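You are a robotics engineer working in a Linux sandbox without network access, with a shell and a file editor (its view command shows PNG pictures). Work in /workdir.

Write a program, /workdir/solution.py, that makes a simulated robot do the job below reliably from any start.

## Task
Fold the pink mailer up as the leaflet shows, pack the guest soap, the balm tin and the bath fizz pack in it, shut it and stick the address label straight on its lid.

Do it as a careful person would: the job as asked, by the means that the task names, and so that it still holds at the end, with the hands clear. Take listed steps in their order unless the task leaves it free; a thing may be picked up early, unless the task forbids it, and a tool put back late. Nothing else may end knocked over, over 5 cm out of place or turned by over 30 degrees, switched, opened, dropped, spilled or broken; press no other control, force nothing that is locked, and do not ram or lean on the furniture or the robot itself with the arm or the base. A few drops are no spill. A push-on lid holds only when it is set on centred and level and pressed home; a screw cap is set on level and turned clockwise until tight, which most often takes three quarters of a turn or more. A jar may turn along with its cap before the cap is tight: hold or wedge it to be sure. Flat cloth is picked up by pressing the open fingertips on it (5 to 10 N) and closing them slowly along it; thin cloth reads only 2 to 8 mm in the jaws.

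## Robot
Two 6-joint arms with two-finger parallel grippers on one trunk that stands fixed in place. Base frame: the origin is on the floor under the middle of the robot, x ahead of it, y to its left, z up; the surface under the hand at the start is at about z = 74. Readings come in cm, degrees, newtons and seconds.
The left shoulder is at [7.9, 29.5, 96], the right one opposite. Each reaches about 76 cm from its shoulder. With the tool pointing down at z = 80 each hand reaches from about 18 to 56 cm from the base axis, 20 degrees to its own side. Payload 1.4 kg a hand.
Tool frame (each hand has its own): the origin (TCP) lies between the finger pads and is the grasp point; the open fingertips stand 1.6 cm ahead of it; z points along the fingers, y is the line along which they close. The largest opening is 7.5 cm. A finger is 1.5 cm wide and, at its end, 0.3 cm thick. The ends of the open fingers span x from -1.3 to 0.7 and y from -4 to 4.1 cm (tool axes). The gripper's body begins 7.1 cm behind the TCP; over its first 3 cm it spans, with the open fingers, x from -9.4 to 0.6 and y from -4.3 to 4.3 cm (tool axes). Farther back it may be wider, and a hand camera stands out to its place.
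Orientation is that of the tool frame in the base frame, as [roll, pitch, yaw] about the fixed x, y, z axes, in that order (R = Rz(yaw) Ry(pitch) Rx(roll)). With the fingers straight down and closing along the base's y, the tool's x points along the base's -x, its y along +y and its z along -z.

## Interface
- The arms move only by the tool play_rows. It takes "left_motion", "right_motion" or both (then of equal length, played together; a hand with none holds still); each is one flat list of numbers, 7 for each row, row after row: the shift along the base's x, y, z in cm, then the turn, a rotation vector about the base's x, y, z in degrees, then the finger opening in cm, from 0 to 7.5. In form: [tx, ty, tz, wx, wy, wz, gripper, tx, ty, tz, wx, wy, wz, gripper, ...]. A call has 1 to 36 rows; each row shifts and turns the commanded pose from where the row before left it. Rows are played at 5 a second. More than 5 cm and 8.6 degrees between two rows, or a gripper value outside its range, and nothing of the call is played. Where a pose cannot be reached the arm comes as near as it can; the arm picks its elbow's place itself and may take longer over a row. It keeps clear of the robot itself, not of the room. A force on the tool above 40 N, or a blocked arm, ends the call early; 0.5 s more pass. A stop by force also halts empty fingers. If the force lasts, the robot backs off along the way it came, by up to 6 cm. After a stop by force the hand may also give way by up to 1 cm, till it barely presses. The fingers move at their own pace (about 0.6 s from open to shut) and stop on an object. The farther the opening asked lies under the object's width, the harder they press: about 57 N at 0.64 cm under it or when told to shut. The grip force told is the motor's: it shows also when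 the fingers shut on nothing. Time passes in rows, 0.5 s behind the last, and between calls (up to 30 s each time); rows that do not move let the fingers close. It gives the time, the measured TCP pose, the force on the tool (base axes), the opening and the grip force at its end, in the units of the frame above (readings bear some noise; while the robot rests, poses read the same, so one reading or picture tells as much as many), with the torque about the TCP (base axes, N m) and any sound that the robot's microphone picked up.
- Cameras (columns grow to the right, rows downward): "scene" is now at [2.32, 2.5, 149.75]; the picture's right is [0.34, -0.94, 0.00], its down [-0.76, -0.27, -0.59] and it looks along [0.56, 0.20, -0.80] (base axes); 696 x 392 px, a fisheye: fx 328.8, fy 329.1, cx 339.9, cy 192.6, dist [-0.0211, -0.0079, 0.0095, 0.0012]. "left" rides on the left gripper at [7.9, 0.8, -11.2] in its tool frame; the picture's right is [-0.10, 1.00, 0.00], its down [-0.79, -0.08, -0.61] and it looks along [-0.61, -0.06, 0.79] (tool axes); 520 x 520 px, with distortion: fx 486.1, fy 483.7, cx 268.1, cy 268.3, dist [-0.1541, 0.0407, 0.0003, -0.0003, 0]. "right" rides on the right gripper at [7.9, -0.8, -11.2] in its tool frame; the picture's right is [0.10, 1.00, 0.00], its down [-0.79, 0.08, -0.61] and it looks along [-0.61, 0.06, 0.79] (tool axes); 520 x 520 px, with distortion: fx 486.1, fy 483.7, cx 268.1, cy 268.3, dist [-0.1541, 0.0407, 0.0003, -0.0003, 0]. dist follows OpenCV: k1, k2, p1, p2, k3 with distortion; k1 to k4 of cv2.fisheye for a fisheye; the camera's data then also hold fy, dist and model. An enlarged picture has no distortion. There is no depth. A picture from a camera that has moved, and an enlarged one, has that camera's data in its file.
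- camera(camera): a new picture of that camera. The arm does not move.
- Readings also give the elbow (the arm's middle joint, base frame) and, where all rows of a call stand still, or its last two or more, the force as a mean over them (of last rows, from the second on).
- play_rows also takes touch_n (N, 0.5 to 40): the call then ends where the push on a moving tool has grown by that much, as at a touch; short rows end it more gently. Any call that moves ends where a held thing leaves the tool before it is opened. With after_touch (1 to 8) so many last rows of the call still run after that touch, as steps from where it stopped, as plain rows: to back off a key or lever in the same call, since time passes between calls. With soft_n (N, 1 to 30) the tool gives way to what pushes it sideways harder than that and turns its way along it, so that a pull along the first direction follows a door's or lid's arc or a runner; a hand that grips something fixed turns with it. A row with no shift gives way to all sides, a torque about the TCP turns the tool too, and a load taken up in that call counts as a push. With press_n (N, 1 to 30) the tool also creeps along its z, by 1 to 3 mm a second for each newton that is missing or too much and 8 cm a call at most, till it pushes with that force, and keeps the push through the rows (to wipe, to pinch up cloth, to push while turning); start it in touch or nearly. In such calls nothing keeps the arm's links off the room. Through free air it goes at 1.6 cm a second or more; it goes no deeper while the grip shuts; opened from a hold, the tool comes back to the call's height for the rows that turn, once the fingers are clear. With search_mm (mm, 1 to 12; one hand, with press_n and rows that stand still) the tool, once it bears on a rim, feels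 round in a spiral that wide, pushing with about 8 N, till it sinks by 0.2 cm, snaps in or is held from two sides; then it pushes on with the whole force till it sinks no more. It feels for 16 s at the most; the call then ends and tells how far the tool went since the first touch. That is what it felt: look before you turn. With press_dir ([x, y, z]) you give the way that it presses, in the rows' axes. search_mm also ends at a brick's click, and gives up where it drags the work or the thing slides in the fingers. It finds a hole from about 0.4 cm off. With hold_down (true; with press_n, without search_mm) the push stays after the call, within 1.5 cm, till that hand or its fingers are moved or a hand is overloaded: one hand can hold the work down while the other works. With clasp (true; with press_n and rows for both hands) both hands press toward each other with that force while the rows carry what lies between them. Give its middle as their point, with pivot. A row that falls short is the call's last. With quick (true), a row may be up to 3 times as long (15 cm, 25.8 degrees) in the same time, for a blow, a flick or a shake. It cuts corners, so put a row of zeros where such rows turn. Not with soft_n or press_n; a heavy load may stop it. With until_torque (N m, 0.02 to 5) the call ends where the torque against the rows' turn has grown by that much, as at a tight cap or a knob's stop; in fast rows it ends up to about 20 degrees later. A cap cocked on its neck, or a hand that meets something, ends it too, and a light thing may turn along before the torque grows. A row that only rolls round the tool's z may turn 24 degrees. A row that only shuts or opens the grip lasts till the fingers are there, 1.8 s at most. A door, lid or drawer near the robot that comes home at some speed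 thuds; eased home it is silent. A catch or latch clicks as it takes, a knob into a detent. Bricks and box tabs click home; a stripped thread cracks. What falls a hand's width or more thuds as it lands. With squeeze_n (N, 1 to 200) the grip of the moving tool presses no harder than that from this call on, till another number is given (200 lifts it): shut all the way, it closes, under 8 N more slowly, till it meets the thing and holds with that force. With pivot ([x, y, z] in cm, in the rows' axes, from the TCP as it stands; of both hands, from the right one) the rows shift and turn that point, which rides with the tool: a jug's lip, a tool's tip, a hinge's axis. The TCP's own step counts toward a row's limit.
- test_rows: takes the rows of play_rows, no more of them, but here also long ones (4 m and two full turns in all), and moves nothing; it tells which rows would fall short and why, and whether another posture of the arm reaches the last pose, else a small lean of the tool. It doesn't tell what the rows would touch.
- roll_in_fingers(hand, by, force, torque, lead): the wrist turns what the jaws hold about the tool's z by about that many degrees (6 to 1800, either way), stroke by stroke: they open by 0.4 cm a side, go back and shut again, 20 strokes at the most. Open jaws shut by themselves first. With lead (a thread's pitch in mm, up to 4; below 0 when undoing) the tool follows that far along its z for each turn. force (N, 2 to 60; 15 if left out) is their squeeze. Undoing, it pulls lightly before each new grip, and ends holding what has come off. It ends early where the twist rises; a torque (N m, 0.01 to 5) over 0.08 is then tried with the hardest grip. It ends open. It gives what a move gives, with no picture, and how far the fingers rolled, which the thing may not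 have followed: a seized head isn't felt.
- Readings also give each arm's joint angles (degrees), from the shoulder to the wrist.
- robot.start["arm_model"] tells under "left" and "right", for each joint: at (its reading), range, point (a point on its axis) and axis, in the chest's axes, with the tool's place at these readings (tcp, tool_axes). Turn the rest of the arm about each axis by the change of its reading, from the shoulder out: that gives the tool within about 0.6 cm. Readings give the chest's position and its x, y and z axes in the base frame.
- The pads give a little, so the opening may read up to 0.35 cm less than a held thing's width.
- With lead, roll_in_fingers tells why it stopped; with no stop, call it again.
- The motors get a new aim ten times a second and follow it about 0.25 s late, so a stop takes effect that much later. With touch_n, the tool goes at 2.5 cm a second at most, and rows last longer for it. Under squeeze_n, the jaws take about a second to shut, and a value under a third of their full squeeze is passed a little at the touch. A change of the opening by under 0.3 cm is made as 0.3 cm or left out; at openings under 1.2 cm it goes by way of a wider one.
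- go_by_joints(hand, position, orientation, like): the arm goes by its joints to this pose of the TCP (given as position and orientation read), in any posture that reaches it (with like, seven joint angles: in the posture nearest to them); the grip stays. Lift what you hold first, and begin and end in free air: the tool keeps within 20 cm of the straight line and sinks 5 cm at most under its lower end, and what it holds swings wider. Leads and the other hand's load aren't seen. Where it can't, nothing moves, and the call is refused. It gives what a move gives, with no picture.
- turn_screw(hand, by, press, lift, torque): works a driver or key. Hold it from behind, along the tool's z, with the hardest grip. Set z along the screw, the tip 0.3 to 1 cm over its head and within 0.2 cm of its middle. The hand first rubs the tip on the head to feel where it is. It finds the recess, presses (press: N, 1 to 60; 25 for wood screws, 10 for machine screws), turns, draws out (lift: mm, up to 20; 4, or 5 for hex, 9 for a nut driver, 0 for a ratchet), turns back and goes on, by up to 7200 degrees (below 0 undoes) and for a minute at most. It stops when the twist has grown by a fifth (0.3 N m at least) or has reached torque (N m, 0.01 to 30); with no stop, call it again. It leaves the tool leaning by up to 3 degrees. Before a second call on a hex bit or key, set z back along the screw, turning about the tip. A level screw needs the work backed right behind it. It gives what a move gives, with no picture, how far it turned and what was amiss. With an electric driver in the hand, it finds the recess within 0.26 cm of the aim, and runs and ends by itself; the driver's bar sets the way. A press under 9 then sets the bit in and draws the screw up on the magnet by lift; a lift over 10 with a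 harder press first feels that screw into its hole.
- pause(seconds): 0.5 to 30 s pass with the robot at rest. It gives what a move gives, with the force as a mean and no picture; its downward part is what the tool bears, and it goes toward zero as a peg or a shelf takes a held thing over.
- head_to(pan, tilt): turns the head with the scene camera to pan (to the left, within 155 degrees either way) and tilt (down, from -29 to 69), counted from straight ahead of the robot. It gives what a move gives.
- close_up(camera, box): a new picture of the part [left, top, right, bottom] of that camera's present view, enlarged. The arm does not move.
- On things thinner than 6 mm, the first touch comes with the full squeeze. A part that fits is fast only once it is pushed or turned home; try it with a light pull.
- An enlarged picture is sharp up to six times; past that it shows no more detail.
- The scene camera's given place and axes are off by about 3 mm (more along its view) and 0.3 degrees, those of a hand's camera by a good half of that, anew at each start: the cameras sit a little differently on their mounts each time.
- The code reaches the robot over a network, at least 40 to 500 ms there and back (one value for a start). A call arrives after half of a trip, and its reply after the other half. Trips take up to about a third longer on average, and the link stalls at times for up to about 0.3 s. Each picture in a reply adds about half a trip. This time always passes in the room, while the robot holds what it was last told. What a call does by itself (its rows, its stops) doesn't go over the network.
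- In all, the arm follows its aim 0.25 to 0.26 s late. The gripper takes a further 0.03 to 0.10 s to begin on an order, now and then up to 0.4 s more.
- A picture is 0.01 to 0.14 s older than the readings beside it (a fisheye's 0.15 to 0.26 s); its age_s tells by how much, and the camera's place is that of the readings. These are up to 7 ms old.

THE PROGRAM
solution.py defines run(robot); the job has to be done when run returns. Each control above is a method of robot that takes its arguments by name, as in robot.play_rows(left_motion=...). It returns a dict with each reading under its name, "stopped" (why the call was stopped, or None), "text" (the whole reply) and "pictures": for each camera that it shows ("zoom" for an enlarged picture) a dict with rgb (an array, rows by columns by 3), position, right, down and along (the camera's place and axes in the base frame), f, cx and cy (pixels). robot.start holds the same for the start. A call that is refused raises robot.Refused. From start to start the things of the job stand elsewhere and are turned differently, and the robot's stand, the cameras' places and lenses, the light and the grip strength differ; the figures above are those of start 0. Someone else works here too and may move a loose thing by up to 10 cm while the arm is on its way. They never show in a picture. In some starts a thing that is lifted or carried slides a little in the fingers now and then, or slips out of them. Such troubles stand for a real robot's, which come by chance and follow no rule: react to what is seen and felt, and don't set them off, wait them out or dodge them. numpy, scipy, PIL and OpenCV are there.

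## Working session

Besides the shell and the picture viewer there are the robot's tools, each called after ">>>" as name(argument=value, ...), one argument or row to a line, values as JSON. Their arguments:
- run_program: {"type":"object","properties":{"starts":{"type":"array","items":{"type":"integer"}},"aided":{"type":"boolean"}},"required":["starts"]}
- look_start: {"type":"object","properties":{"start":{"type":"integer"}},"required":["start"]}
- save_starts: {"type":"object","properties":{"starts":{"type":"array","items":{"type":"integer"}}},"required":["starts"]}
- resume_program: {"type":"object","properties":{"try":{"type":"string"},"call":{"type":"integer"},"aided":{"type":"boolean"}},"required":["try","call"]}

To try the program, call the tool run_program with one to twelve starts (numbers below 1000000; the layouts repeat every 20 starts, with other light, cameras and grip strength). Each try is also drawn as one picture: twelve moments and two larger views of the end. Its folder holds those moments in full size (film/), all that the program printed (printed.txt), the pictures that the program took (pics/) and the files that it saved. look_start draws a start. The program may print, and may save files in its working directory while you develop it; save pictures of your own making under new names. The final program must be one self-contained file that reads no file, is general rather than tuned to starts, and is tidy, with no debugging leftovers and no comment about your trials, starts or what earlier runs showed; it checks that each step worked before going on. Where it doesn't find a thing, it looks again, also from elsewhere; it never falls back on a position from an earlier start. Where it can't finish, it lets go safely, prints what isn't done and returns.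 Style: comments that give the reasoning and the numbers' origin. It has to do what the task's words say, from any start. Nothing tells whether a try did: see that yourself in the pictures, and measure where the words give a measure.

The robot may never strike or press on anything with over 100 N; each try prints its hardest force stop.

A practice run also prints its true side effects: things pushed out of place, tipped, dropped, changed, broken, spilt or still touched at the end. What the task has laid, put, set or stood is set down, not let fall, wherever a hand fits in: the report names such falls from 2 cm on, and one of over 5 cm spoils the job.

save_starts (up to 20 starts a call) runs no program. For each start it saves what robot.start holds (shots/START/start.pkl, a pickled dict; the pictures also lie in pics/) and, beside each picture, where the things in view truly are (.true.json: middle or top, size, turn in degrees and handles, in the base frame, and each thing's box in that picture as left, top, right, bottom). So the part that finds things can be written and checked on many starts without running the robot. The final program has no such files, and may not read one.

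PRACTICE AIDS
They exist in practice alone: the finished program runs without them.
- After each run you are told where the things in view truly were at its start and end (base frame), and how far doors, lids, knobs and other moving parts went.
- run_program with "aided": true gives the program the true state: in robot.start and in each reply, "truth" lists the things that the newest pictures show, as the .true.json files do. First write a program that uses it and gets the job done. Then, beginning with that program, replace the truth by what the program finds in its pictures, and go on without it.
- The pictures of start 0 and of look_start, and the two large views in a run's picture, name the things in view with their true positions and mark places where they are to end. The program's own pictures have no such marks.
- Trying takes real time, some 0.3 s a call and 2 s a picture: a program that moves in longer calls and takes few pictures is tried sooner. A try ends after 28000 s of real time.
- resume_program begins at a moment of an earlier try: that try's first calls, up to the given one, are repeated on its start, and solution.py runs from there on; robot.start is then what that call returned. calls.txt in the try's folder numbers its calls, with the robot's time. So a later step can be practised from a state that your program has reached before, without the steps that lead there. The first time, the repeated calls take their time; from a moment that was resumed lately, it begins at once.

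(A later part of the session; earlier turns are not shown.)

```bash
cd /workdir && ls && wc -l dev/*.py
```

```text
L
build.sh
dev
dry.py
mont.py
pics
runs
shots
solution.py
start0
  113 dev/a_kin.py
   72 dev/b_model.py
   48 dev/b_shape.py
   95 dev/c_see.py
  252 dev/d_move.py
  150 dev/e_job.py
    5 dev/exp.py
   17 dev/kin0.py
   11 dev/lib.py
   48 dev/t1.py
   26 dev/t2.py
   16 dev/t3.py
   30 dev/t4.py
   11 dev/t5.py
    6 dev/t6.py
   15 dev/t7.py
   19 dev/t8.py
   35 dev/x1.py
   77 dev/z_dev.py
 1046 total
```

```bash
cd /workdir && cat dev/a_kin.py dev/b_model.py dev/b_shape.py
```

```text
import numpy as np
import cv2
from scipy.spatial.transform import Rotation as Rot
from scipy.optimize import least_squares

HANDS = ("left", "right")
SIDE = {"left": 1, "right": -1}
X, Y, Z = np.eye(3)


def unit(v):
    v = np.asarray(v, float)
    return v / np.linalg.norm(v)


def rot(axis, deg):
    return cv2.Rodrigues(unit(axis) * np.radians(deg))[0]


def rotvec(R):
    """Rotation vector of R in degrees."""
    return Rot.from_matrix(R).as_rotvec(degrees=True)


def from_rotvec(w):
    return cv2.Rodrigues(np.radians(np.asarray(w, float)))[0]


def pose(R=None, p=(0, 0, 0)):
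    T = np.eye(4)
    if R is not None:
        T[:3, :3] = R
    T[:3, 3] = p
    return T


def inv(T):
    return pose(T[:3, :3].T, -T[:3, :3].T @ T[:3, 3])


def apply(T, pts):
    return np.asarray(pts, float) @ T[:3, :3].T + T[:3, 3]


def about(point, axis, deg):
    R = rot(axis, deg)
    return pose(R, np.asarray(point) - R @ point)


UPPER, FORE, FORE_BEND, WRIST = 26.4, np.hypot(24.5, 6.0), np.degrees(np.arctan2(6.0, 24.5)), 7.4
TOOL_HOME = np.array([[0., 0, 1], [0, 1, 0], [-1, 0, 0]])
TCP_FROM_WRIST = np.array([4.4, 0, 16.63])
LOW = np.array([-140., -88, 2, -88, -88, -118])
HIGH = np.array([140., 118, 175, 88, 88, 118])


def links(hand, q):
    """Frames at the shoulder, elbow, wrist pitch, wrist centre and TCP."""
    T1 = pose(rot(Z, q[0]), (6, 30 * SIDE[hand], 96)) @ pose(rot(Y, q[1]), (2, 0, 0))
    T2 = T1 @ pose(rot(Y, q[2] - 90), (0, 0, UPPER))
    T3 = T2 @ pose(rot(Y, q[3]), (24.5, 0, 6))
    T4 = T3 @ pose(rot(Z, q[4]) @ rot(X, q[5]) @ TOOL_HOME, (WRIST, 0, 0))
    return T1, T2, T3, T4, T4 @ pose(p=TCP_FROM_WRIST)


def fk(hand, q):
    return links(hand, q)[-1]


def ik(hand, T):
    """Joint angles for a TCP pose and the margin (degrees) to the nearest limit; below 0 it is out of reach."""
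    R = T[:3, :3]
    w = T[:3, 3] - R @ TCP_FROM_WRIST - (6, 30 * SIDE[hand], 96)
    q1 = np.degrees(np.arctan2(w[1], w[0]))
    M = rot(Z, -q1) @ R @ TOOL_HOME.T
    pitch = np.arctan2(-M[2, 0], M[0, 0])
    if pitch < -np.pi / 2:
        pitch += 2 * np.pi
    q5 = np.degrees(np.arcsin(np.clip(M[1, 0], -1, 1)))
    q6 = np.degrees(np.arctan2(-M[1, 2], M[1, 1]))
    r, h = np.hypot(w[0], w[1]) - 2 - WRIST * np.cos(pitch), w[2] + WRIST * np.sin(pitch)
    d = np.hypot(r, h)
    bend = np.degrees(np.arccos(np.clip((d * d - UPPER ** 2 - FORE ** 2) / (2 * UPPER * FORE), -1, 1)))
    q2 = np.degrees(np.arctan2(r, h) - np.arccos(np.clip((d * d + UPPER ** 2 - FORE ** 2) / (2 * UPPER * d), -1, 1)))
    q3 = bend + FORE_BEND
    q = np.array([q1, q2, q3, np.degrees(pitch) - q2 - q3 + 90, q5, q6])
    return q, min((q - LOW).min(), (HIGH - q).min(), 5 * (UPPER + FORE - 0.5 - d))


def read_joints(hand, reply):
    a, s = reply[hand + "_joint angles"], SIDE[hand]
    return np.array([-s * a[0], a[1], a[3], a[4], s * (a[5] - 90), -s * a[6]])


def read_pose(hand, reply):
    return pose(Rot.from_euler("xyz", reply[hand + "_orientation"], degrees=True).as_matrix(), reply[hand + "_position"])


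def blend(A, B, t):
    return pose(from_rotvec(t * rotvec(B[:3, :3] @ A[:3, :3].T)) @ A[:3, :3], (1 - t) * A[:3, 3] + t * B[:3, 3])


def aim(heading, tilt, roll=0):
    """Tool axes: the fingers point down, leaning by tilt toward heading; at roll 0 the camera is on the near side."""
    return rot(Z, heading) @ rot(Y, -tilt) @ rot(Z, roll) @ np.diag([-1., 1, -1])


def jacobian(hand, q, point):
    """Shift (m) of a point of the tool and the tool's turn, for each radian of each joint."""
    T1, T2, T3, T4, T = links(hand, q)
    axes = [Z, T1[:3, 1], T2[:3, 1], T3[:3, 1], T3[:3, 2], T4[:3, 2]]
    origins = [np.array([6, 30 * SIDE[hand], 96])] + [F[:3, 3] for F in (T1, T2, T3, T4, T4)]
    return np.array([np.r_[np.cross(a, apply(T, point) - o) / 100, a] for a, o in zip(axes, origins)]).T


CARD = 0.26


def _mirrored(half):
    return half + [(u, -v) for u, v in reversed(half)]


def _panels():
    notch = [(-11.05 + 1.1 * np.cos(a), 1.1 * np.sin(a)) for a in np.radians([90, 65, 40, 15])]
    ear = [(5.95, 8.48), (5.95, 13.45), (6.3, 13.8), (9.2, 13.8), (10.6, 11.4), (10.8, 8.48)]
    P = {
        "base": (None, (0, 0), None, _mirrored([(5.65, 8.83), (-5.65, 8.83)])),
        "front": ("base", (-5.65, 0), Y, _mirrored([(-5.65, 8.6), (-11.05, 8.6)] + notch)),
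        "back": ("base", (5.65, 0), -Y, _mirrored([(5.65, 8.6), (11.0, 8.6)])),
        "lid": ("back", (10.96, 0), -Y, _mirrored([(10.96, 7.83), (22.1, 7.83)])),
        "tuck": ("lid", (21.96, 0), -Y, _mirrored([(21.96, 7.35), (24.9, 7.35), (25.9, 7.05), (26.65, 6.3), (26.95, 5.3)])),
    }
    for hand, s in SIDE.items():
        def side(points, su=1):
            return [(su * u, s * v) for u, v in points]
        P[hand + " outer"] = ("base", (0, s * 8.83), s * X, side([(5.78, 8.83), (5.78, 14.24), (-5.78, 14.24), (-5.78, 8.83)]))
        P[hand + " top"] = (hand + " outer", (0, s * 14.12), s * X, side([(5.38, 14.12), (5.38, 14.82), (-5.38, 14.82), (-5.38, 14.12)]))
        P[hand + " inner"] = (hand + " top", (0, s * 14.82), s * X, side([(5.38, 14.82), (5.15, 20.02), (-5.15, 20.02), (-5.38, 14.82)]))
        P[hand + " front ear"] = ("front", (0, s * 8.48), s * X, side(ear, -1))
        P[hand + " back ear"] = ("back", (0, s * 8.48), s * X, side(ear))
        P[hand + " wing"] = ("lid", (0, s * 7.7), s * X, side(
            [(11.25, 7.7), (11.45, 8.7), (12.3, 9.85), (13.9, 11.1), (16.0, 12.2), (19.95, 12.2), (21.45, 7.7)]))
    return P


PANELS = _panels()


def panel_poses(angles):
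    out = {}
    for name, (parent, pivot, axis, _) in PANELS.items():
        out[name] = pose(p=(0, 0, CARD / 2)) if parent is None else out[parent] @ about((*pivot, 0), axis, angles.get(name, 0))
    return out


class View:
    def __init__(self, pic):
        self.rgb = np.asarray(pic["rgb"], np.float32)
        axes = np.c_[pic["right"], pic["down"], pic["along"]]
        self.T = pose(Rot.from_matrix(axes).as_matrix(), pic["position"])
        self.f, self.c = np.array([pic["f"], pic.get("fy", pic["f"])]), np.array([pic["cx"], pic["cy"]])
        self.model, self.k = pic.get("model"), pic.get("dist")

    def pixels(self, cam):
        """Pixels of points given in the camera's own frame."""
        xy = cam[..., :2] / np.maximum(cam[..., 2:], 1e-3)
        r2 = (xy ** 2).sum(-1, keepdims=True) + 1e-12
        if self.model == "fisheye":
            t = np.arctan(np.sqrt(r2))
            xy = xy * t * np.polyval([*self.k[3::-1], 1], t * t) / np.sqrt(r2)
        elif self.model:
            r2 = np.minimum(r2, 1.5)
            xy = xy * (1 + self.k[0] * r2 + self.k[1] * r2 ** 2 + self.k[4] * r2 ** 3)
        return xy * self.f + self.c

    def project(self, pts):
        return self.pixels(apply(inv(self.T), pts))

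    def inside(self, px, margin=2):
        h, w = self.rgb.shape[:2]
        return (px[..., 0] >= margin) & (px[..., 0] < w - 1 - margin) & (px[..., 1] >= margin) & (px[..., 1] < h - 1 - margin)

    def sample(self, px, image=None):
        px = np.asarray(px, np.float32)
        return cv2.remap(self.rgb if image is None else image, px[..., 0], px[..., 1], cv2.INTER_LINEAR)


def block(xs, ys, zs):
    return np.array([(x, y, z) for x in xs for y in ys for z in zs], float)


def drum(a, b, radius):
    axis = unit(np.subtract(b, a))
    spoke = radius * unit(np.cross(axis, (0.1, 0.2, 0.3)))
    return np.array([end + rot(axis, deg) @ spoke for end in np.array([a, b]) for deg in range(0, 360, 45)])


FINGER = [np.r_[block((-0.6, 0.6), (0, 0.3), [1.6]), block((-2.9, 0.6), (0, 0.7), [-0.9])],
          np.r_[block((-2.9, 0.6), (0, 0.7), [-0.9]), block((-6.3, 0.6), (0, 2.3), [-4.5])],
          np.r_[block((-6.3, 0.6), (0, 2.3), [-4.5]), block((-10.3, 0.6), (0, 2.3), (-5.8, -8.2))]]
PALM = [block((-10.2, 0.6), (-4.4, 4.4), (-7.1, -9.3)), block((-10, -7), (-1.5, 1.5), (-9, -12)), drum((-4.4, 0, -9.3), (-4.4, 0, -19), 3.2),
        block((7.3, 10.2), (-2, 2), (-10.6, -13.8)), drum((8.5, 0, -13), (-1.5, 0, -12), 0.8)]
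WRIST_PARTS = [block((4.4, 10.4), (-3, 3), (3, 9.0)), drum((0, -3.6, 0), (0, 3.6, 0), 3.6), block((0, 7.4), (-2.5, 2.5), (0, 6))]
FOREARM = [drum((4, 0, 6), (24.5, 0, 6), 3.2), block((-4, 8), (-4, 4), (-4, 9))]


def arm_parts(hand, q, width):
    """The arm as convex bodies (their corners in the base frame): the two fingertips first."""
    _, elbow, pitch, _, tcp = links(hand, q)
    fingers = [(part + (0, width / 2, 0)) * (1, s, 1) for part in FINGER for s in (1, -1)]
    return [apply(T, part) for T, parts in ((tcp, fingers + PALM), (pitch, WRIST_PARTS), (elbow, FOREARM)) for part in parts]


def _directions(n=700):
    z, turn = np.linspace(-1, 1, n), np.arange(n) * np.pi * (3 - np.sqrt(5))
    return np.r_[np.c_[np.sqrt(1 - z * z) * np.cos(turn), np.sqrt(1 - z * z) * np.sin(turn), z], np.eye(3), -np.eye(3)].T


DIRECTIONS = _directions()


def gaps(these, those):
    """The least gap between each pair of convex bodies: the widest slab that fits between them."""
    high = np.array([(body @ DIRECTIONS).max(0) for body in these], np.float32)
    low = np.array([(body @ DIRECTIONS).min(0) for body in those], np.float32)
    return (low - high[:, None]).max(-1)


def panel_bodies(box, angles):
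    return {name: apply(box @ T, [(u, v, z) for u, v in PANELS[name][3] for z in (-CARD / 2, CARD / 2)]) for name, T in panel_poses(angles).items()}


TRUNK = block((-10, 15.5), (-36, 36), (60, 85))
```

```bash
cd /workdir && cat dev/d_move.py
```

```text
TIP = np.array([0, 0, 1.6])
OPEN = 7.5
STIFFNESS = np.radians([80, 80, 80, 10, 10, 10])


class Push:
    def __init__(self, force=(0, 0, 0), point=TIP):
        self.force = np.r_[force, np.subtract(point, TIP)]


class Pace:
    def __init__(self, speed, swing=False):
        self.speed, self.swing = speed, swing


TRAVEL, BRISK, STEADY, SLOW = Pace(22, swing=True), Pace(12), Pace(6), Pace(3)


class Failed(Exception):
    pass


def tool(p, R, point=TIP):
    """The TCP pose that puts a point of the tool at p."""
    return pose(R, np.asarray(p, float) - R @ point)


def sag(q):
    upper, fore, hand = np.radians([90 - q[1], q[1] + q[2] - 90 - FORE_BEND, q[1] + q[2] + q[3] - 90])
    wrist = 1.5 * np.cos(hand)
    elbow = wrist + 4.8 * np.cos(fore)
    return np.array([0, elbow + 8.2 * np.cos(upper), elbow, wrist, 0, 0])


class Arm:
    def __init__(self, hand, reply):
        self.hand = hand
        self.sent = read_pose(hand, reply)
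        self.q = ik(hand, self.sent)[0]
        self.grip = OPEN
        self.offset, self.give, self.mount = np.zeros(6), np.zeros(6), np.eye(4)
        self.way = np.zeros(6)
        self.friction = np.array([0.35, 1.5, 1.0, 1.0, 0.9, 0.65])
        self.bias = np.array([0, -0.3, 0.1, -0.2, 0, 0])
        self.lash = np.full(6, 0.15)
        self.push = Push().force
        self.note(reply)

    def note(self, reply):
        self.read = read_pose(self.hand, reply)
        self.q_read = ik(self.hand, self.read)[0]
        self.width, self.force = reply[self.hand + "_width"], np.array(reply[self.hand + "_wrist_force"])

    def error(self, q):
        return self.offset + self.give * sag(q) - self.lash * self.way

    @property
    def goal(self):
        return fk(self.hand, self.q)

    @property
    def now(self):
        return fk(self.hand, self.q_read + self.error(self.q_read))

    def load(self):
        """The force that the fingertip exerts, from how far the joints lag behind their aim."""
        lag = ik(self.hand, self.sent)[0] - self.q_read - self.bias - self.friction * self.way
        J = jacobian(self.hand, self.q_read, TIP + self.push[3:])[:3].T
        return np.linalg.lstsq(J / (STIFFNESS * self.friction)[:, None], lag / self.friction, rcond=None)[0]

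    def command(self, q):
        self.way = 0.5 * self.way if self.push[2] < -5 and np.allclose(q, self.q) else np.clip(self.way + (q - self.q) / 0.15, -1, 1)
        spring = jacobian(self.hand, q, TIP + self.push[3:])[:3].T @ self.push[:3] / STIFFNESS
        self.q = q
        aimed = np.clip(q - self.error(q) + self.bias + self.friction * self.way + spring, LOW + 0.3, HIGH - 0.3)
        return fk(self.hand, aimed)


class Rig:
    def __init__(self, robot):
        self.robot = robot
        self.arm = {hand: Arm(hand, robot.start) for hand in HANDS}
        self.table = 74.0
        self.scene_mount = np.eye(4)
        self.heard = []

    def call(self, name, **arguments):
        reply = getattr(self.robot, name)(**arguments)
        if "left_position" in reply:
            for arm in self.arm.values():
                arm.note(reply)
        return reply

    def sampled(self, hand, path, speed, swing):
        """Joint angles, opening and push, one for each row, along a path. Its items are poses, openings, pushes
        and paces; those in one tuple are reached together."""
        arm = self.arm[hand]
        q, grip, push, out = arm.q, arm.grip, arm.push, []
        for item in path:
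            end, width, force, n = q, grip, push, 0
            for goal in item if isinstance(item, tuple) else [item]:
                if isinstance(goal, Pace):
                    speed, swing = goal.speed, goal.swing
                elif isinstance(goal, Push):
                    force = goal.force
                    n = max(n, 1, np.linalg.norm((force - push)[:3]) / 6)
                elif np.isscalar(goal):
                    width, n = goal, max(n, 1)
                else:
                    end, margin = ik(hand, goal)
                    if margin < 0:
                        raise Failed(f"the {hand} hand cannot reach {goal[:3, 3].round(1)} {end.round()}")
            a, b = fk(hand, q) @ pose(p=TIP), fk(hand, end) @ pose(p=TIP)
            n = int(np.ceil(max(n, np.linalg.norm(b[:3, 3] - a[:3, 3]) / speed * 5, abs(end - q).max() / min(7, speed * 1.2)) - 1e-6))
            for t in np.arange(1, n + 1) / max(n, 1):
                step = q + t * (end - q)
                T = blend(a, b, t)
                if swing:
                    T[:3, :3] = fk(hand, step)[:3, :3]
                straight, margin = ik(hand, T @ pose(p=-TIP))
                usable = end is not q and margin > 0 and abs(straight - step).max() < 45
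                out.append((straight if usable else step, grip + t * (width - grip), push + t * (force - push)))
            q, grip, push = end, width, force
        return out

    def move(self, paths, speed=6.0, swing=False, rest=1, **options):
        """Play paths ({hand: poses and openings}) together; speed is that of the fingertips in cm/s."""
        steps = {hand: self.sampled(hand, path, speed, swing) for hand, path in paths.items()}
        rows = {hand: [] for hand in steps}
        for k in range(max(map(len, steps.values())) + rest):
            aims = {}
            for hand, step in steps.items():
                arm = self.arm[hand]
                q, arm.grip, arm.push = step[min(k, len(step) - 1)]
                aims[hand] = arm.sent, arm.command(q)
            self.dev_check(aims)  #dev
            delta = {h: np.r_[b[:3, 3] - a[:3, 3], rotvec(b[:3, :3] @ a[:3, :3].T)] for h, (a, b) in aims.items()}
            parts = 1 + int(max(max(np.linalg.norm(d[:3]) / 4.9, np.linalg.norm(d[3:]) / 8.5) for d in delta.values()))
            for hand, d in delta.items():
                self.arm[hand].sent = aims[hand][1]
                rows[hand] += [[*(d / parts), self.arm[hand].grip]] * parts
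        count = len(next(iter(rows.values())))
        for chunk in np.array_split(np.arange(count), -(-count // 36)):
            reply = self.call("play_rows", **{hand + "_motion": [float(v) for k in chunk for v in rows[hand][k]] for hand in rows}, **options)
            if reply["stopped"] or "out of reach" in reply["text"]:
                raise Failed("a move was stopped: " + str(reply["stopped"]))

    def go(self, hand, *path, **how):
        self.move({hand: path}, **how)

    def zoom(self, middle, radius):
        """An enlarged scene picture of a ball of that radius."""
        spokes = np.array([self.scene.T[:3, k] * s for k in (0, 1) for s in (1, -1)])
        px = self.scene.project(np.asarray(middle) + radius * spokes)
        size = np.array(self.scene.rgb.shape[1::-1])
        box = np.r_[np.clip(px.min(0), 0, size - 20), np.clip(px.max(0), 20, size)]
        view = View(self.call("close_up", camera="scene", box=[int(b) for b in box])["pictures"]["zoom"])
        view.T = view.T @ self.scene_mount
        return view

    def overview(self, pan=0, tilt=58):
        self.call("head_to", pan=pan, tilt=tilt)
        self.call("pause", seconds=0.5)
        self.scene = View(self.call("camera", camera="scene")["pictures"]["scene"])
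        self.scene.T = self.scene.T @ self.scene_mount
        return self.scene

    def hand_view(self, hand):
        arm = self.arm[hand]
        view = View(self.call("camera", camera=hand)["pictures"][hand])
        view.on_tool = inv(arm.read) @ view.T
        view.T = arm.now @ view.on_tool @ arm.mount
        return view

    def park(self, *hands):
        self.move({hand: [pose(aim(SIDE[hand] * 40, 0), (25, SIDE[hand] * 46, 98))] for hand in hands}, speed=20, swing=True)

    def calibrate(self):
        self.park(*HANDS)
        for pan, tilt in ((0, 58), (15, 50), (-15, 50), (0, 66)):
            blank = search_blank(self.overview(pan, tilt), self.table)
            if blank is not None:
                break
        else:
            raise Failed("the mailer was not found")
        view = self.zoom(apply(blank, (6, 0, 0)), 24)
        above = Sighting(view, inv(view.T) @ blank, (25, 12, 6, 4, 3))
        sights = []
        for hand, arm in self.arm.items():
            s, lags = SIDE[hand], []
            middle = apply(blank, (3, 0, 0))
            bearing = np.degrees(np.arctan2(middle[1] - 30 * s, middle[0] - 6))
            for turn, tilt, roll, distance in ((0, 20, 85, 32), (-50, 35, 100, 26), (-30, 12, 20, 31), (0, 5, -10, 26), (40, 30, -110, 31), (-40, 30, -50, 27)):
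                R = aim(bearing + s * turn, tilt, s * roll)
                T = tool(middle, R, np.array([7.9, 0, -11.2]) + distance * np.array([-0.61, 0, 0.79]))
                T[2, 3] = max(T[2, 3], self.table + 11)
                T[0, 3] = max(T[0, 3], 33)
                while ik(hand, T)[1] < 6 and ik(hand, T)[0][2] < 70:
                    T[:3, 3] -= rot(Z, bearing) @ X
                if ik(hand, T)[1] < 3:
                    continue
                self.go(hand, T, speed=20, swing=True, rest=3)
                view = self.hand_view(hand)
                sight = Sighting(view, inv(view.T) @ blank, (60, 40, 25, 15, 8, 5, 4))
                lags.append((arm.way, ik(hand, arm.sent)[0] - arm.q_read))
                print(hand, sight.good, len(sight.points), arm.q.round())  #dev
                if sight.good:
                    sights.append((hand, arm.q_read, arm.way, view.on_tool, sight))
                    blank = self.adjust(blank, above, sights)
            way, lag = np.array(lags).transpose(1, 2, 0)
            for j in range(6):
                A = np.r_[np.c_[np.ones(way.shape[1]), way[j]], np.eye(2)]
                arm.bias[j], arm.friction[j] = np.linalg.lstsq(A, np.r_[lag[j], arm.bias[j], arm.friction[j]], rcond=None)[0]
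            self.park(hand)
        self.box = blank

    def adjust(self, blank, above, sights):
        def weights(sight, floor):
            return np.linalg.cholesky(np.linalg.inv(4 * np.linalg.inv(sight.information) + np.diag(np.square(floor)))).T

        def apart(A, B):
            D = inv(A) @ B
            return np.r_[D[:3, 3], rotvec(D[:3, :3])]

        own = {"left": slice(10, 28), "right": slice(28, 46)}
        per_arm = [1, 1, 1.5, 2, 2, 4] + [0.15, 0.15, 0.2, 0.2, 0.2, 0.2] + [1e-3, 0.04, 0.08, 0.4, 1e-3, 1e-3]
        spread = np.array([3, 3, 0.15, 5] + [0.3, 0.3, 0.5, 0.3, 0.3, 0.3] + 2 * per_arm)
        W = [weights(s[-1], [0.1] * 3 + [0.2] * 3) for s in sights]
        W_above = weights(above, [0.01] * 6)

        def placed(x):
            return level(blank[0, 3] + x[0], blank[1, 3] + x[1], 74 + x[2], yaw_of(blank) + x[3])

        def misfit(x):
            B = placed(x)
            out = [x / spread, W_above @ apart(above.blank, inv(above.view.T @ nudge(x[4:10])) @ B)]
            for (hand, q, way, on_tool, sight), w in zip(sights, W):
                y = x[own[hand]]
                camera = fk(hand, q + y[:6] + y[12:] * sag(q) - self.arm[hand].lash * way) @ on_tool @ nudge(y[6:12])
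                out.append(w @ apart(sight.blank, inv(camera) @ B))
            return np.concatenate(out)

        fit = least_squares(misfit, np.zeros(46), x_scale=spread, loss="soft_l1", f_scale=2, ftol=1e-4)
        x = fit.x
        for hand, arm in self.arm.items():
            y = x[own[hand]]
            arm.offset, arm.mount, arm.give = y[:6], nudge(y[6:12]), y[12:]
        self.table, self.scene_mount = 74 + x[2], nudge(x[4:10])
        self.dev_fit = x, fit.fun[46:].std()  #dev
        return placed(x)
```

```bash
cd /workdir && cat dev/e_job.py dev/z_dev.py dev/exp.py dry.py build.sh L
```

```text
def cosd(deg):
    return np.cos(np.radians(deg))


def sind(deg):
    return np.sin(np.radians(deg))


def jaws(camera, lean=0, roll=0):
    """Tool axes: from fingers straight down with the camera toward that heading, the hand leans to the camera's side
    (the pads keep their planes) and rolls to the left of it (one fingertip rises over the other)."""
    return rot(Z, camera) @ rot(X, -roll) @ rot(Y, lean) @ np.diag([1., -1, -1])


def fingertip(R, toward, width):
    """The lowest corner of the fingertip that lies toward a direction, on its pad."""
    return np.array([-np.clip(4 * R[2, 0], -0.6, 0.6), np.sign(R[:, 1] @ toward) * width / 2, 1.6])


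def raised(T, by):
    return pose(p=by * Z) @ T


def crease(length, angle, rest=0.0):
    """The moment (N cm) that holds a crease of that length at an angle."""
    return 0.016 * length * max(0, min(angle - rest, 0.43 * angle + 4.8))


class Job(Rig):
    def __init__(self, robot):
        super().__init__(robot)
        self.angles = dict.fromkeys(PANELS, 0.0)

    def at(self, p, R, point=TIP):
        return self.box @ tool(p, R, point)

    def land(self, hand, T, width, push):
        """Set the fingertips down at T. They touch first and push after that, or the soft wrist would swing them aside."""
        self.go(hand, TRAVEL, (raised(T, 7), width), BRISK, raised(T, 1.3), SLOW, raised(T, -0.4), width, (T, push))

    def hold(self, hand, u, v, R, force=20, width=OPEN):
        point = fingertip(R, X, 0)
        self.land(hand, self.at((u, v, CARD), R, point), width, Push(-force * Z, point))

    def let_go(self, hand, *path):
        """Take the push off where the hand really is, so that it does not flick the card, and leave."""
        now = self.arm[hand].now
        self.go(hand, (raised(now, 0.3), Push()), BRISK, raised(now, 2), *path)

    def follow(self, hand, path, point, stride=1.5, limit=5.0):
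        """Push along a path of (pose, expected force). The wrist yields by about 1 cm for each newton, so the hand goes
        by strides from where it has really got to, and adds force while it lags. Gives the index that it has reached."""
        arm = self.arm[hand]
        spots = np.array([apply(T, point) for T, _ in path])
        run = np.r_[0, np.cumsum(np.linalg.norm(np.diff(spots, axis=0), axis=1))]
        reached, aimed, extra, last = 0, 0, 0.0, len(path) - 1
        for _ in range(4 + int(1.6 * run[-1] / stride)):
            aimed = max(aimed, min(last, np.searchsorted(run, run[reached] + stride)))
            along = unit(spots[aimed] - spots[min(reached, aimed - 1)])
            T, force = path[aimed]
            self.go(hand, (T, Push(force + extra * along, point)), speed=8, rest=0)
            tip = apply(arm.now, point)
            reached = np.linalg.norm(spots - tip, axis=1).argmin()
            lag = (spots[aimed] - tip) @ along
            if aimed == last and lag < 0.4:
                return last
            extra = np.clip(extra + lag, -np.linalg.norm(force), limit)
        return reached

    def drag(self, goal):
        hand = "left" if self.box[1, 3] + goal[1, 3] > 0 else "right"
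        arm = self.arm[hand]
        self.hold(hand, -1, 0, jaws(SIDE[hand] * 100, 15), 8, 6)
        grip = inv(arm.now) @ self.box
        for _ in range(3):
            box = arm.now @ grip
            self.go(hand, STEADY, goal @ inv(level(*box[:2, 3], self.table, yaw_of(box))) @ arm.goal)
        self.box = goal
        self.let_go(hand, raised(arm.now, 8))
        self.park(hand)
        self.look()

    def pinch_up(self, hand, hinge, out, length, camera, lean, top=45):
        arm, across, R = self.arm[hand], np.cross(out, Z), jaws(camera, lean)

        def T(z, roll, width):
            turned = rot(across, roll) @ R
            return self.at(pivot + z * Z, turned, fingertip(turned, -out, width))

        pivot = np.array(hinge) + (length + 0.4 - OPEN) * out
        for _ in range(4):
            self.land(hand, T(CARD, -2, OPEN), OPEN, Push(-12 * Z, fingertip(R, -out, 3)))
            self.go(hand, 0, squeeze_n=8)
            span = arm.width
            if span > 6.2:
                pivot, path = pivot + (OPEN - span) / 2 * out, []
                for angle in np.linspace(0, top, 1 + top // 10)[1:]:
                    chord = length * cosd(angle) + span - length, length * sind(angle) - CARD
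                    width, roll = np.hypot(*chord), np.degrees(np.arctan2(*chord[::-1]))
                    if ik(hand, T(CARD, roll, width))[1] > 0:
                        path.append((T(CARD, roll, width), Push(-22 * Z, fingertip(R, -out, width))))
                self.go(hand, Pace(5), Push(-22 * Z, fingertip(R, -out, 4)), *path, squeeze_n=17, rest=0)
                held = arm.width > 4
                self.go(hand, (OPEN, Push()), STEADY, T(3.5, 0.7 * roll, width), BRISK, T(8, 0, width), squeeze_n=200)
                if held:
                    return
                self.look()
            else:
                self.go(hand, (OPEN, Push()), BRISK, T(3, -2, OPEN), squeeze_n=200)
                pivot = pivot + (span - 6.8 if span > 4 else 0.6) * out
        raise Failed("a flap would not come up")

    def lift_back(self):
        self.pinch_up("right", (5.65, -10.3, 0), X, 5.05, -90, 0, top=60)
        self.park("right")
        self.angles["back"] = 12
        self.look()

    def swing_back(self, end):
        end, start = float(end), self.angles["back"]
        point = np.array([0.6, 0, 1.6])

        def T(angle, radius, v=6.0, off=0.3):
            R = aim(np.interp(angle, (70, 150), (-108, -92)), np.interp(angle, (45, 130), (65, 45)), 90)
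            u, z = 5.65 + radius * cosd(angle) + off * sind(angle), CARD / 2 + radius * sind(angle) - off * cosd(angle)
            return self.at((u, v, max(z, 0.7)), R, point)

        def stroke(first, last, radius):
            return [(T(a, radius), self.box[:3, :3] @ (-sind(a), 0, cosd(a)) * crease(17.2, a, start) / radius) for a in np.arange(first, last + 1, 3.0)]

        if start < 35:
            self.hold("right", -1, 3, jaws(-90, 40, -8), width=0)
            self.go("left", TRAVEL, (raised(T(0, 10, 16), 7), 0), BRISK, raised(T(0, 10, 15), 1), STEADY, T(0, 10, 14), T(0, 10, 11), T(15, 8.5, 8), T(35, 6.3))
            self.follow("left", stroke(35, 100, 6.3), point, stride=2)
            self.go("left", BRISK, (T(75, 6.3), Push()), T(45, 6.3, 8), T(40, 6.3, 16), raised(T(40, 6.3, 17), 7))
            self.let_go("right", self.at((-1, -3, 9), jaws(-90, 20)))
            self.angles["back"] = 50
        else:
            self.hold("right", -6.3, 4, jaws(-90, 42, -22), width=0)
            self.go("left", TRAVEL, (raised(T(start, 4.3, 16.5, 2), 7), 0), BRISK, T(start, 4.3, 16, 2), STEADY, T(start, 4.3, 11, 2), T(start + 8, 4.3, 6, 0.8))
            self.follow("left", stroke(start + 8, 131, 4.3), point)
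            self.let_go("right", self.at((-6.3, -10, 7), jaws(-90, 30, -15)), self.at((-6.3, -22, 12), jaws(-90, 20, -10)))
            self.follow("left", stroke(131, 173, 4.3), point)
            self.go("left", Push(-10 * Z, point))
            self.go("left", STEADY, (T(150, 4.3), Push()), T(125, 4.3), T(100, 4.3), T(80, 4.3, 7), BRISK, T(80, 4.3, 16), raised(T(80, 4.3, 17), 6))
            self.angles["back"] = 92
        self.park(*HANDS)
        self.look()


import pickle, os, time, json
np.set_printoptions(precision=2, suppress=True, linewidth=220)
_print = print
def print(*a):
    with open('log.txt', 'a') as f: _print(*a, file=f)
SHORT = {'front wall': 'F', 'back wall': 'B', 'lid': 'Lid', 'left outer wall': 'Lo', 'left wall top': 'Lt', 'left inner wall': 'Li', 'right outer wall': 'Ro', 'right wall top': 'Rt', 'right inner wall': 'Ri',
         'left front ear': 'LFe', 'left back ear': 'LBe', 'right front ear': 'RFe', 'right back ear': 'RBe', 'left lid wing': 'Lw', 'right lid wing': 'Rw'}
KNOWN = ('time', 'left_', 'right_', 'chest', 'head', 'right joints', 'left joints', 'taken')
class Dev(Job):
    ncall = 0; truth = {}; verbose = False; t = 0
    def call(self, name, **kw):
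        r = Job.call(self, name, **kw)
        self.ncall += 1; self.t = r.get('time', self.t)
        if r.get('truth'): self.truth = {t['name']: t for t in r['truth']}
        extra = [l for l in r['text'].split('\n') if not l.startswith(KNOWN) and 'of its own' not in l]
        if extra: print('   !!', self.ncall, extra)
        if name in ('close_up', 'camera'):
            with open('truths.jsonl', 'a') as f: f.write(json.dumps([self.ncall, sorted(os.listdir('pics'))[-1], r.get('truth')]) + '\n')
        if self.verbose and name == 'play_rows': self.show([h for h in HANDS if h + '_motion' in kw])
        return r
    worst = {}
    def dev_check(self, hands):
        P = {h: arm_parts(h, a.q, a.grip) for h, a in self.arm.items()}
        def note(k, g):
            if g.min() < self.worst.get(k, (99,))[0]: self.worst[k] = (round(float(g.min()), 1), [int(i) for i in np.unravel_index(g.argmin(), g.shape)], self.ncall + 1)
        note('hands', gaps(P['left'], P['right']))
        C = {h: arm_parts(h, ik(h, hands[h][1] if h in hands else a.sent)[0], a.grip) for h, a in self.arm.items()}
        note('cmd hands', gaps(C['left'], C['right']))
        for h in hands:
            q = self.arm[h].q
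            note('cmd trunk', gaps(C[h], [TRUNK])[:, 0])
            note('trunk', gaps(P[h], [TRUNK])[:, 0]); note('table', np.array([p[:, 2].min() - 74 + 9 * (k < 4) for k, p in enumerate(P[h])]))
            note('joint', np.minimum(q - LOW, HIGH - q))
    def show(self, hands=(), tag=''):
        s = f'{self.ncall} {tag}'
        for h in hands:
            a = self.arm[h]; Bi = inv(self.box)
            P = TIP + a.push[3:]; p = apply(Bi @ a.now, P)
            s += f' {h[0]}{p.round(1)} e{(p - apply(Bi @ a.goal, P)).round(1)} f{(self.box[:3, :3].T @ a.load()).round(1)} w{a.width:.1f}'
        m = self.truth.get('pink mailer')
        if m: s += f" box{apply(inv(self.box), m['centre']).round(1)} {m['yaw'] + 90 - yaw_of(self.box):.0f}/{m['tilt']}"
        s += ' ' + ' '.join(f"{SHORT.get(n[12:], n[12:])}={t['now']:.0f}" for n, t in sorted(self.truth.items()) if abs(t.get('now', 0)) > .7)
        print(' '.join(s.split()))
    def true_box(self):
        m = self.truth['pink mailer']; return level(*m['centre'][:2], self.table, m['yaw'] + 90)
    def look(self, *a, **k):
        self.snap('look')
        if not hasattr(self, 'fix'):
            T = self.true_box(); self.fix = np.r_[self.box[:2, 3] - T[:2, 3], 0]
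        self.box = pose(p=self.fix) @ self.true_box()
        for n, t in self.truth.items():
            n = n[12:].replace(' wall', '').replace('lid wing', 'wing').replace(' flap', '')
            if n in PANELS and 'now' in t: self.angles[n] = t['now']
    def snap(self, tag='', radius=19):
        self.zoom(apply(self.box, (2, 0, 4)), radius); self.show(tag='snap ' + tag + ' ' + sorted(os.listdir('pics'))[-1][:3])
    def save(self, tag):
        pickle.dump({k: v for k, v in self.__dict__.items() if k not in ('robot', 'arm', 'scene')} | {'_arm': {h: a.__dict__ for h, a in self.arm.items()}, '_scene': self.scene.__dict__}, open(f'ck_{tag}.pkl', 'wb'))
        print(f'== {tag} done: call {self.ncall} t {self.t}'); self.worst.clear()
    def load(self, f):
        d = pickle.load(open(f, 'rb'))
        for h, a in d.pop('_arm').items(): self.arm[h].__dict__.update(a); self.arm[h].push = np.r_[self.arm[h].push, 0, 0, 0][:6]
        self.scene = View.__new__(View); self.scene.__dict__.update(d.pop('_scene'))
        self.__dict__.update(d)

def run(robot):
    j = Dev(robot)
    if RESUME: j.load('/workdir/runs/' + RESUME)
    try:
        for st in STAGES:
            name, *args = st.split(':')
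            globals()[name](j, *args) if name.startswith('x_') else getattr(j, name)(*args)
            j.save(st.replace(':', '_'))
    except Exception:
        import traceback; print(traceback.format_exc()[-250:])
        j.snap('fail')
def x_v(j): j.verbose=True
def x_q(j): j.verbose=False
def x_drag(j,x=35,y=0):
    if not hasattr(j,'fix'): j.look()
    j.drag(level(float(x),float(y),j.table,0))
"""dry.py "stages" [x y yaw ...] : reach and clearances without the simulator"""
import sys,glob
src=''.join(open(f).read() for f in sorted(glob.glob('/workdir/dev/[a-z]_*.py'))+['/workdir/dev/exp.py'])
exec(src)
print=_print
class R0: start=pickle.load(open('/workdir/shots/5/start.pkl','rb'))
class Dry(Dev):
    dry=True
    def call(self,name,**kw):
        self.ncall+=1
        if name=='play_rows': self.t+=.7+len(kw.get('left_motion',kw.get('right_motion')))/35
        for a in self.arm.values(): a.q_read=a.q; a.width=6.7 if a.grip==0 and a.push[2]<-10 else a.grip
        return {'stopped':None,'text':''}
    def snap(self,*a,**k): pass
    def look(self,*a,**k): pass
    def show(self,*a,**k): pass
def dry(stages,x,y,yaw,quiet=False):
    j=Dry(R0); j.park(*HANDS); j.box=level(x,y,74,yaw); j.worst.clear(); out=[]
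    for st in stages.split():
        name,*args=st.split(':')
        try: globals()[name](j,*args) if name.startswith('x_') else getattr(j,name)(*args)
        except Failed as e: out.append(f'{st} FAILED {e}'); break
        out.append(f'{st} t={j.t:.0f} '+' '.join(f'{k}={v[0]}{v[1]}@{v[2]}' for k,v in j.worst.items() if v[0]<{'joint':10,'cmd hands':2,'hands':2.5,'table':2}.get(k,4.5))); j.worst.clear()
    print((x,y,yaw),'\n   '.join(out))
if __name__=='__main__':
    a=[float(v) for v in sys.argv[2:]] or [40.2,-1,3]
    for k in range(0,len(a),3): dry(sys.argv[1],*a[k:k+3])
#!/bin/bash
# build.sh "stage stage ..." [run/ck_x.pkl]
cd /workdir
cat dev/[a-z]_*.py dev/exp.py > solution.py
echo "STAGES='$1'.split(); RESUME='$2'" >> solution.py
python3 -c "import solution" && [ -n "$2" ] && python3 -c "import pickle;print('resume at call',pickle.load(open('runs/$2','rb'))['ncall'])"
true
#!/bin/bash
# L [n pics] [cols] [width] : log of the last run and a montage of its last pictures
cd /workdir; d=$(ls -d runs/* | sort -V | tail -1); echo $d; cut -c1-230 $d/log.txt | tail -${4:-70}
python3 mont.py pics/m.png ${2:-3} ${3:-440} $(ls $d/pics/*.png | sort -V | tail -${1:-6})
```

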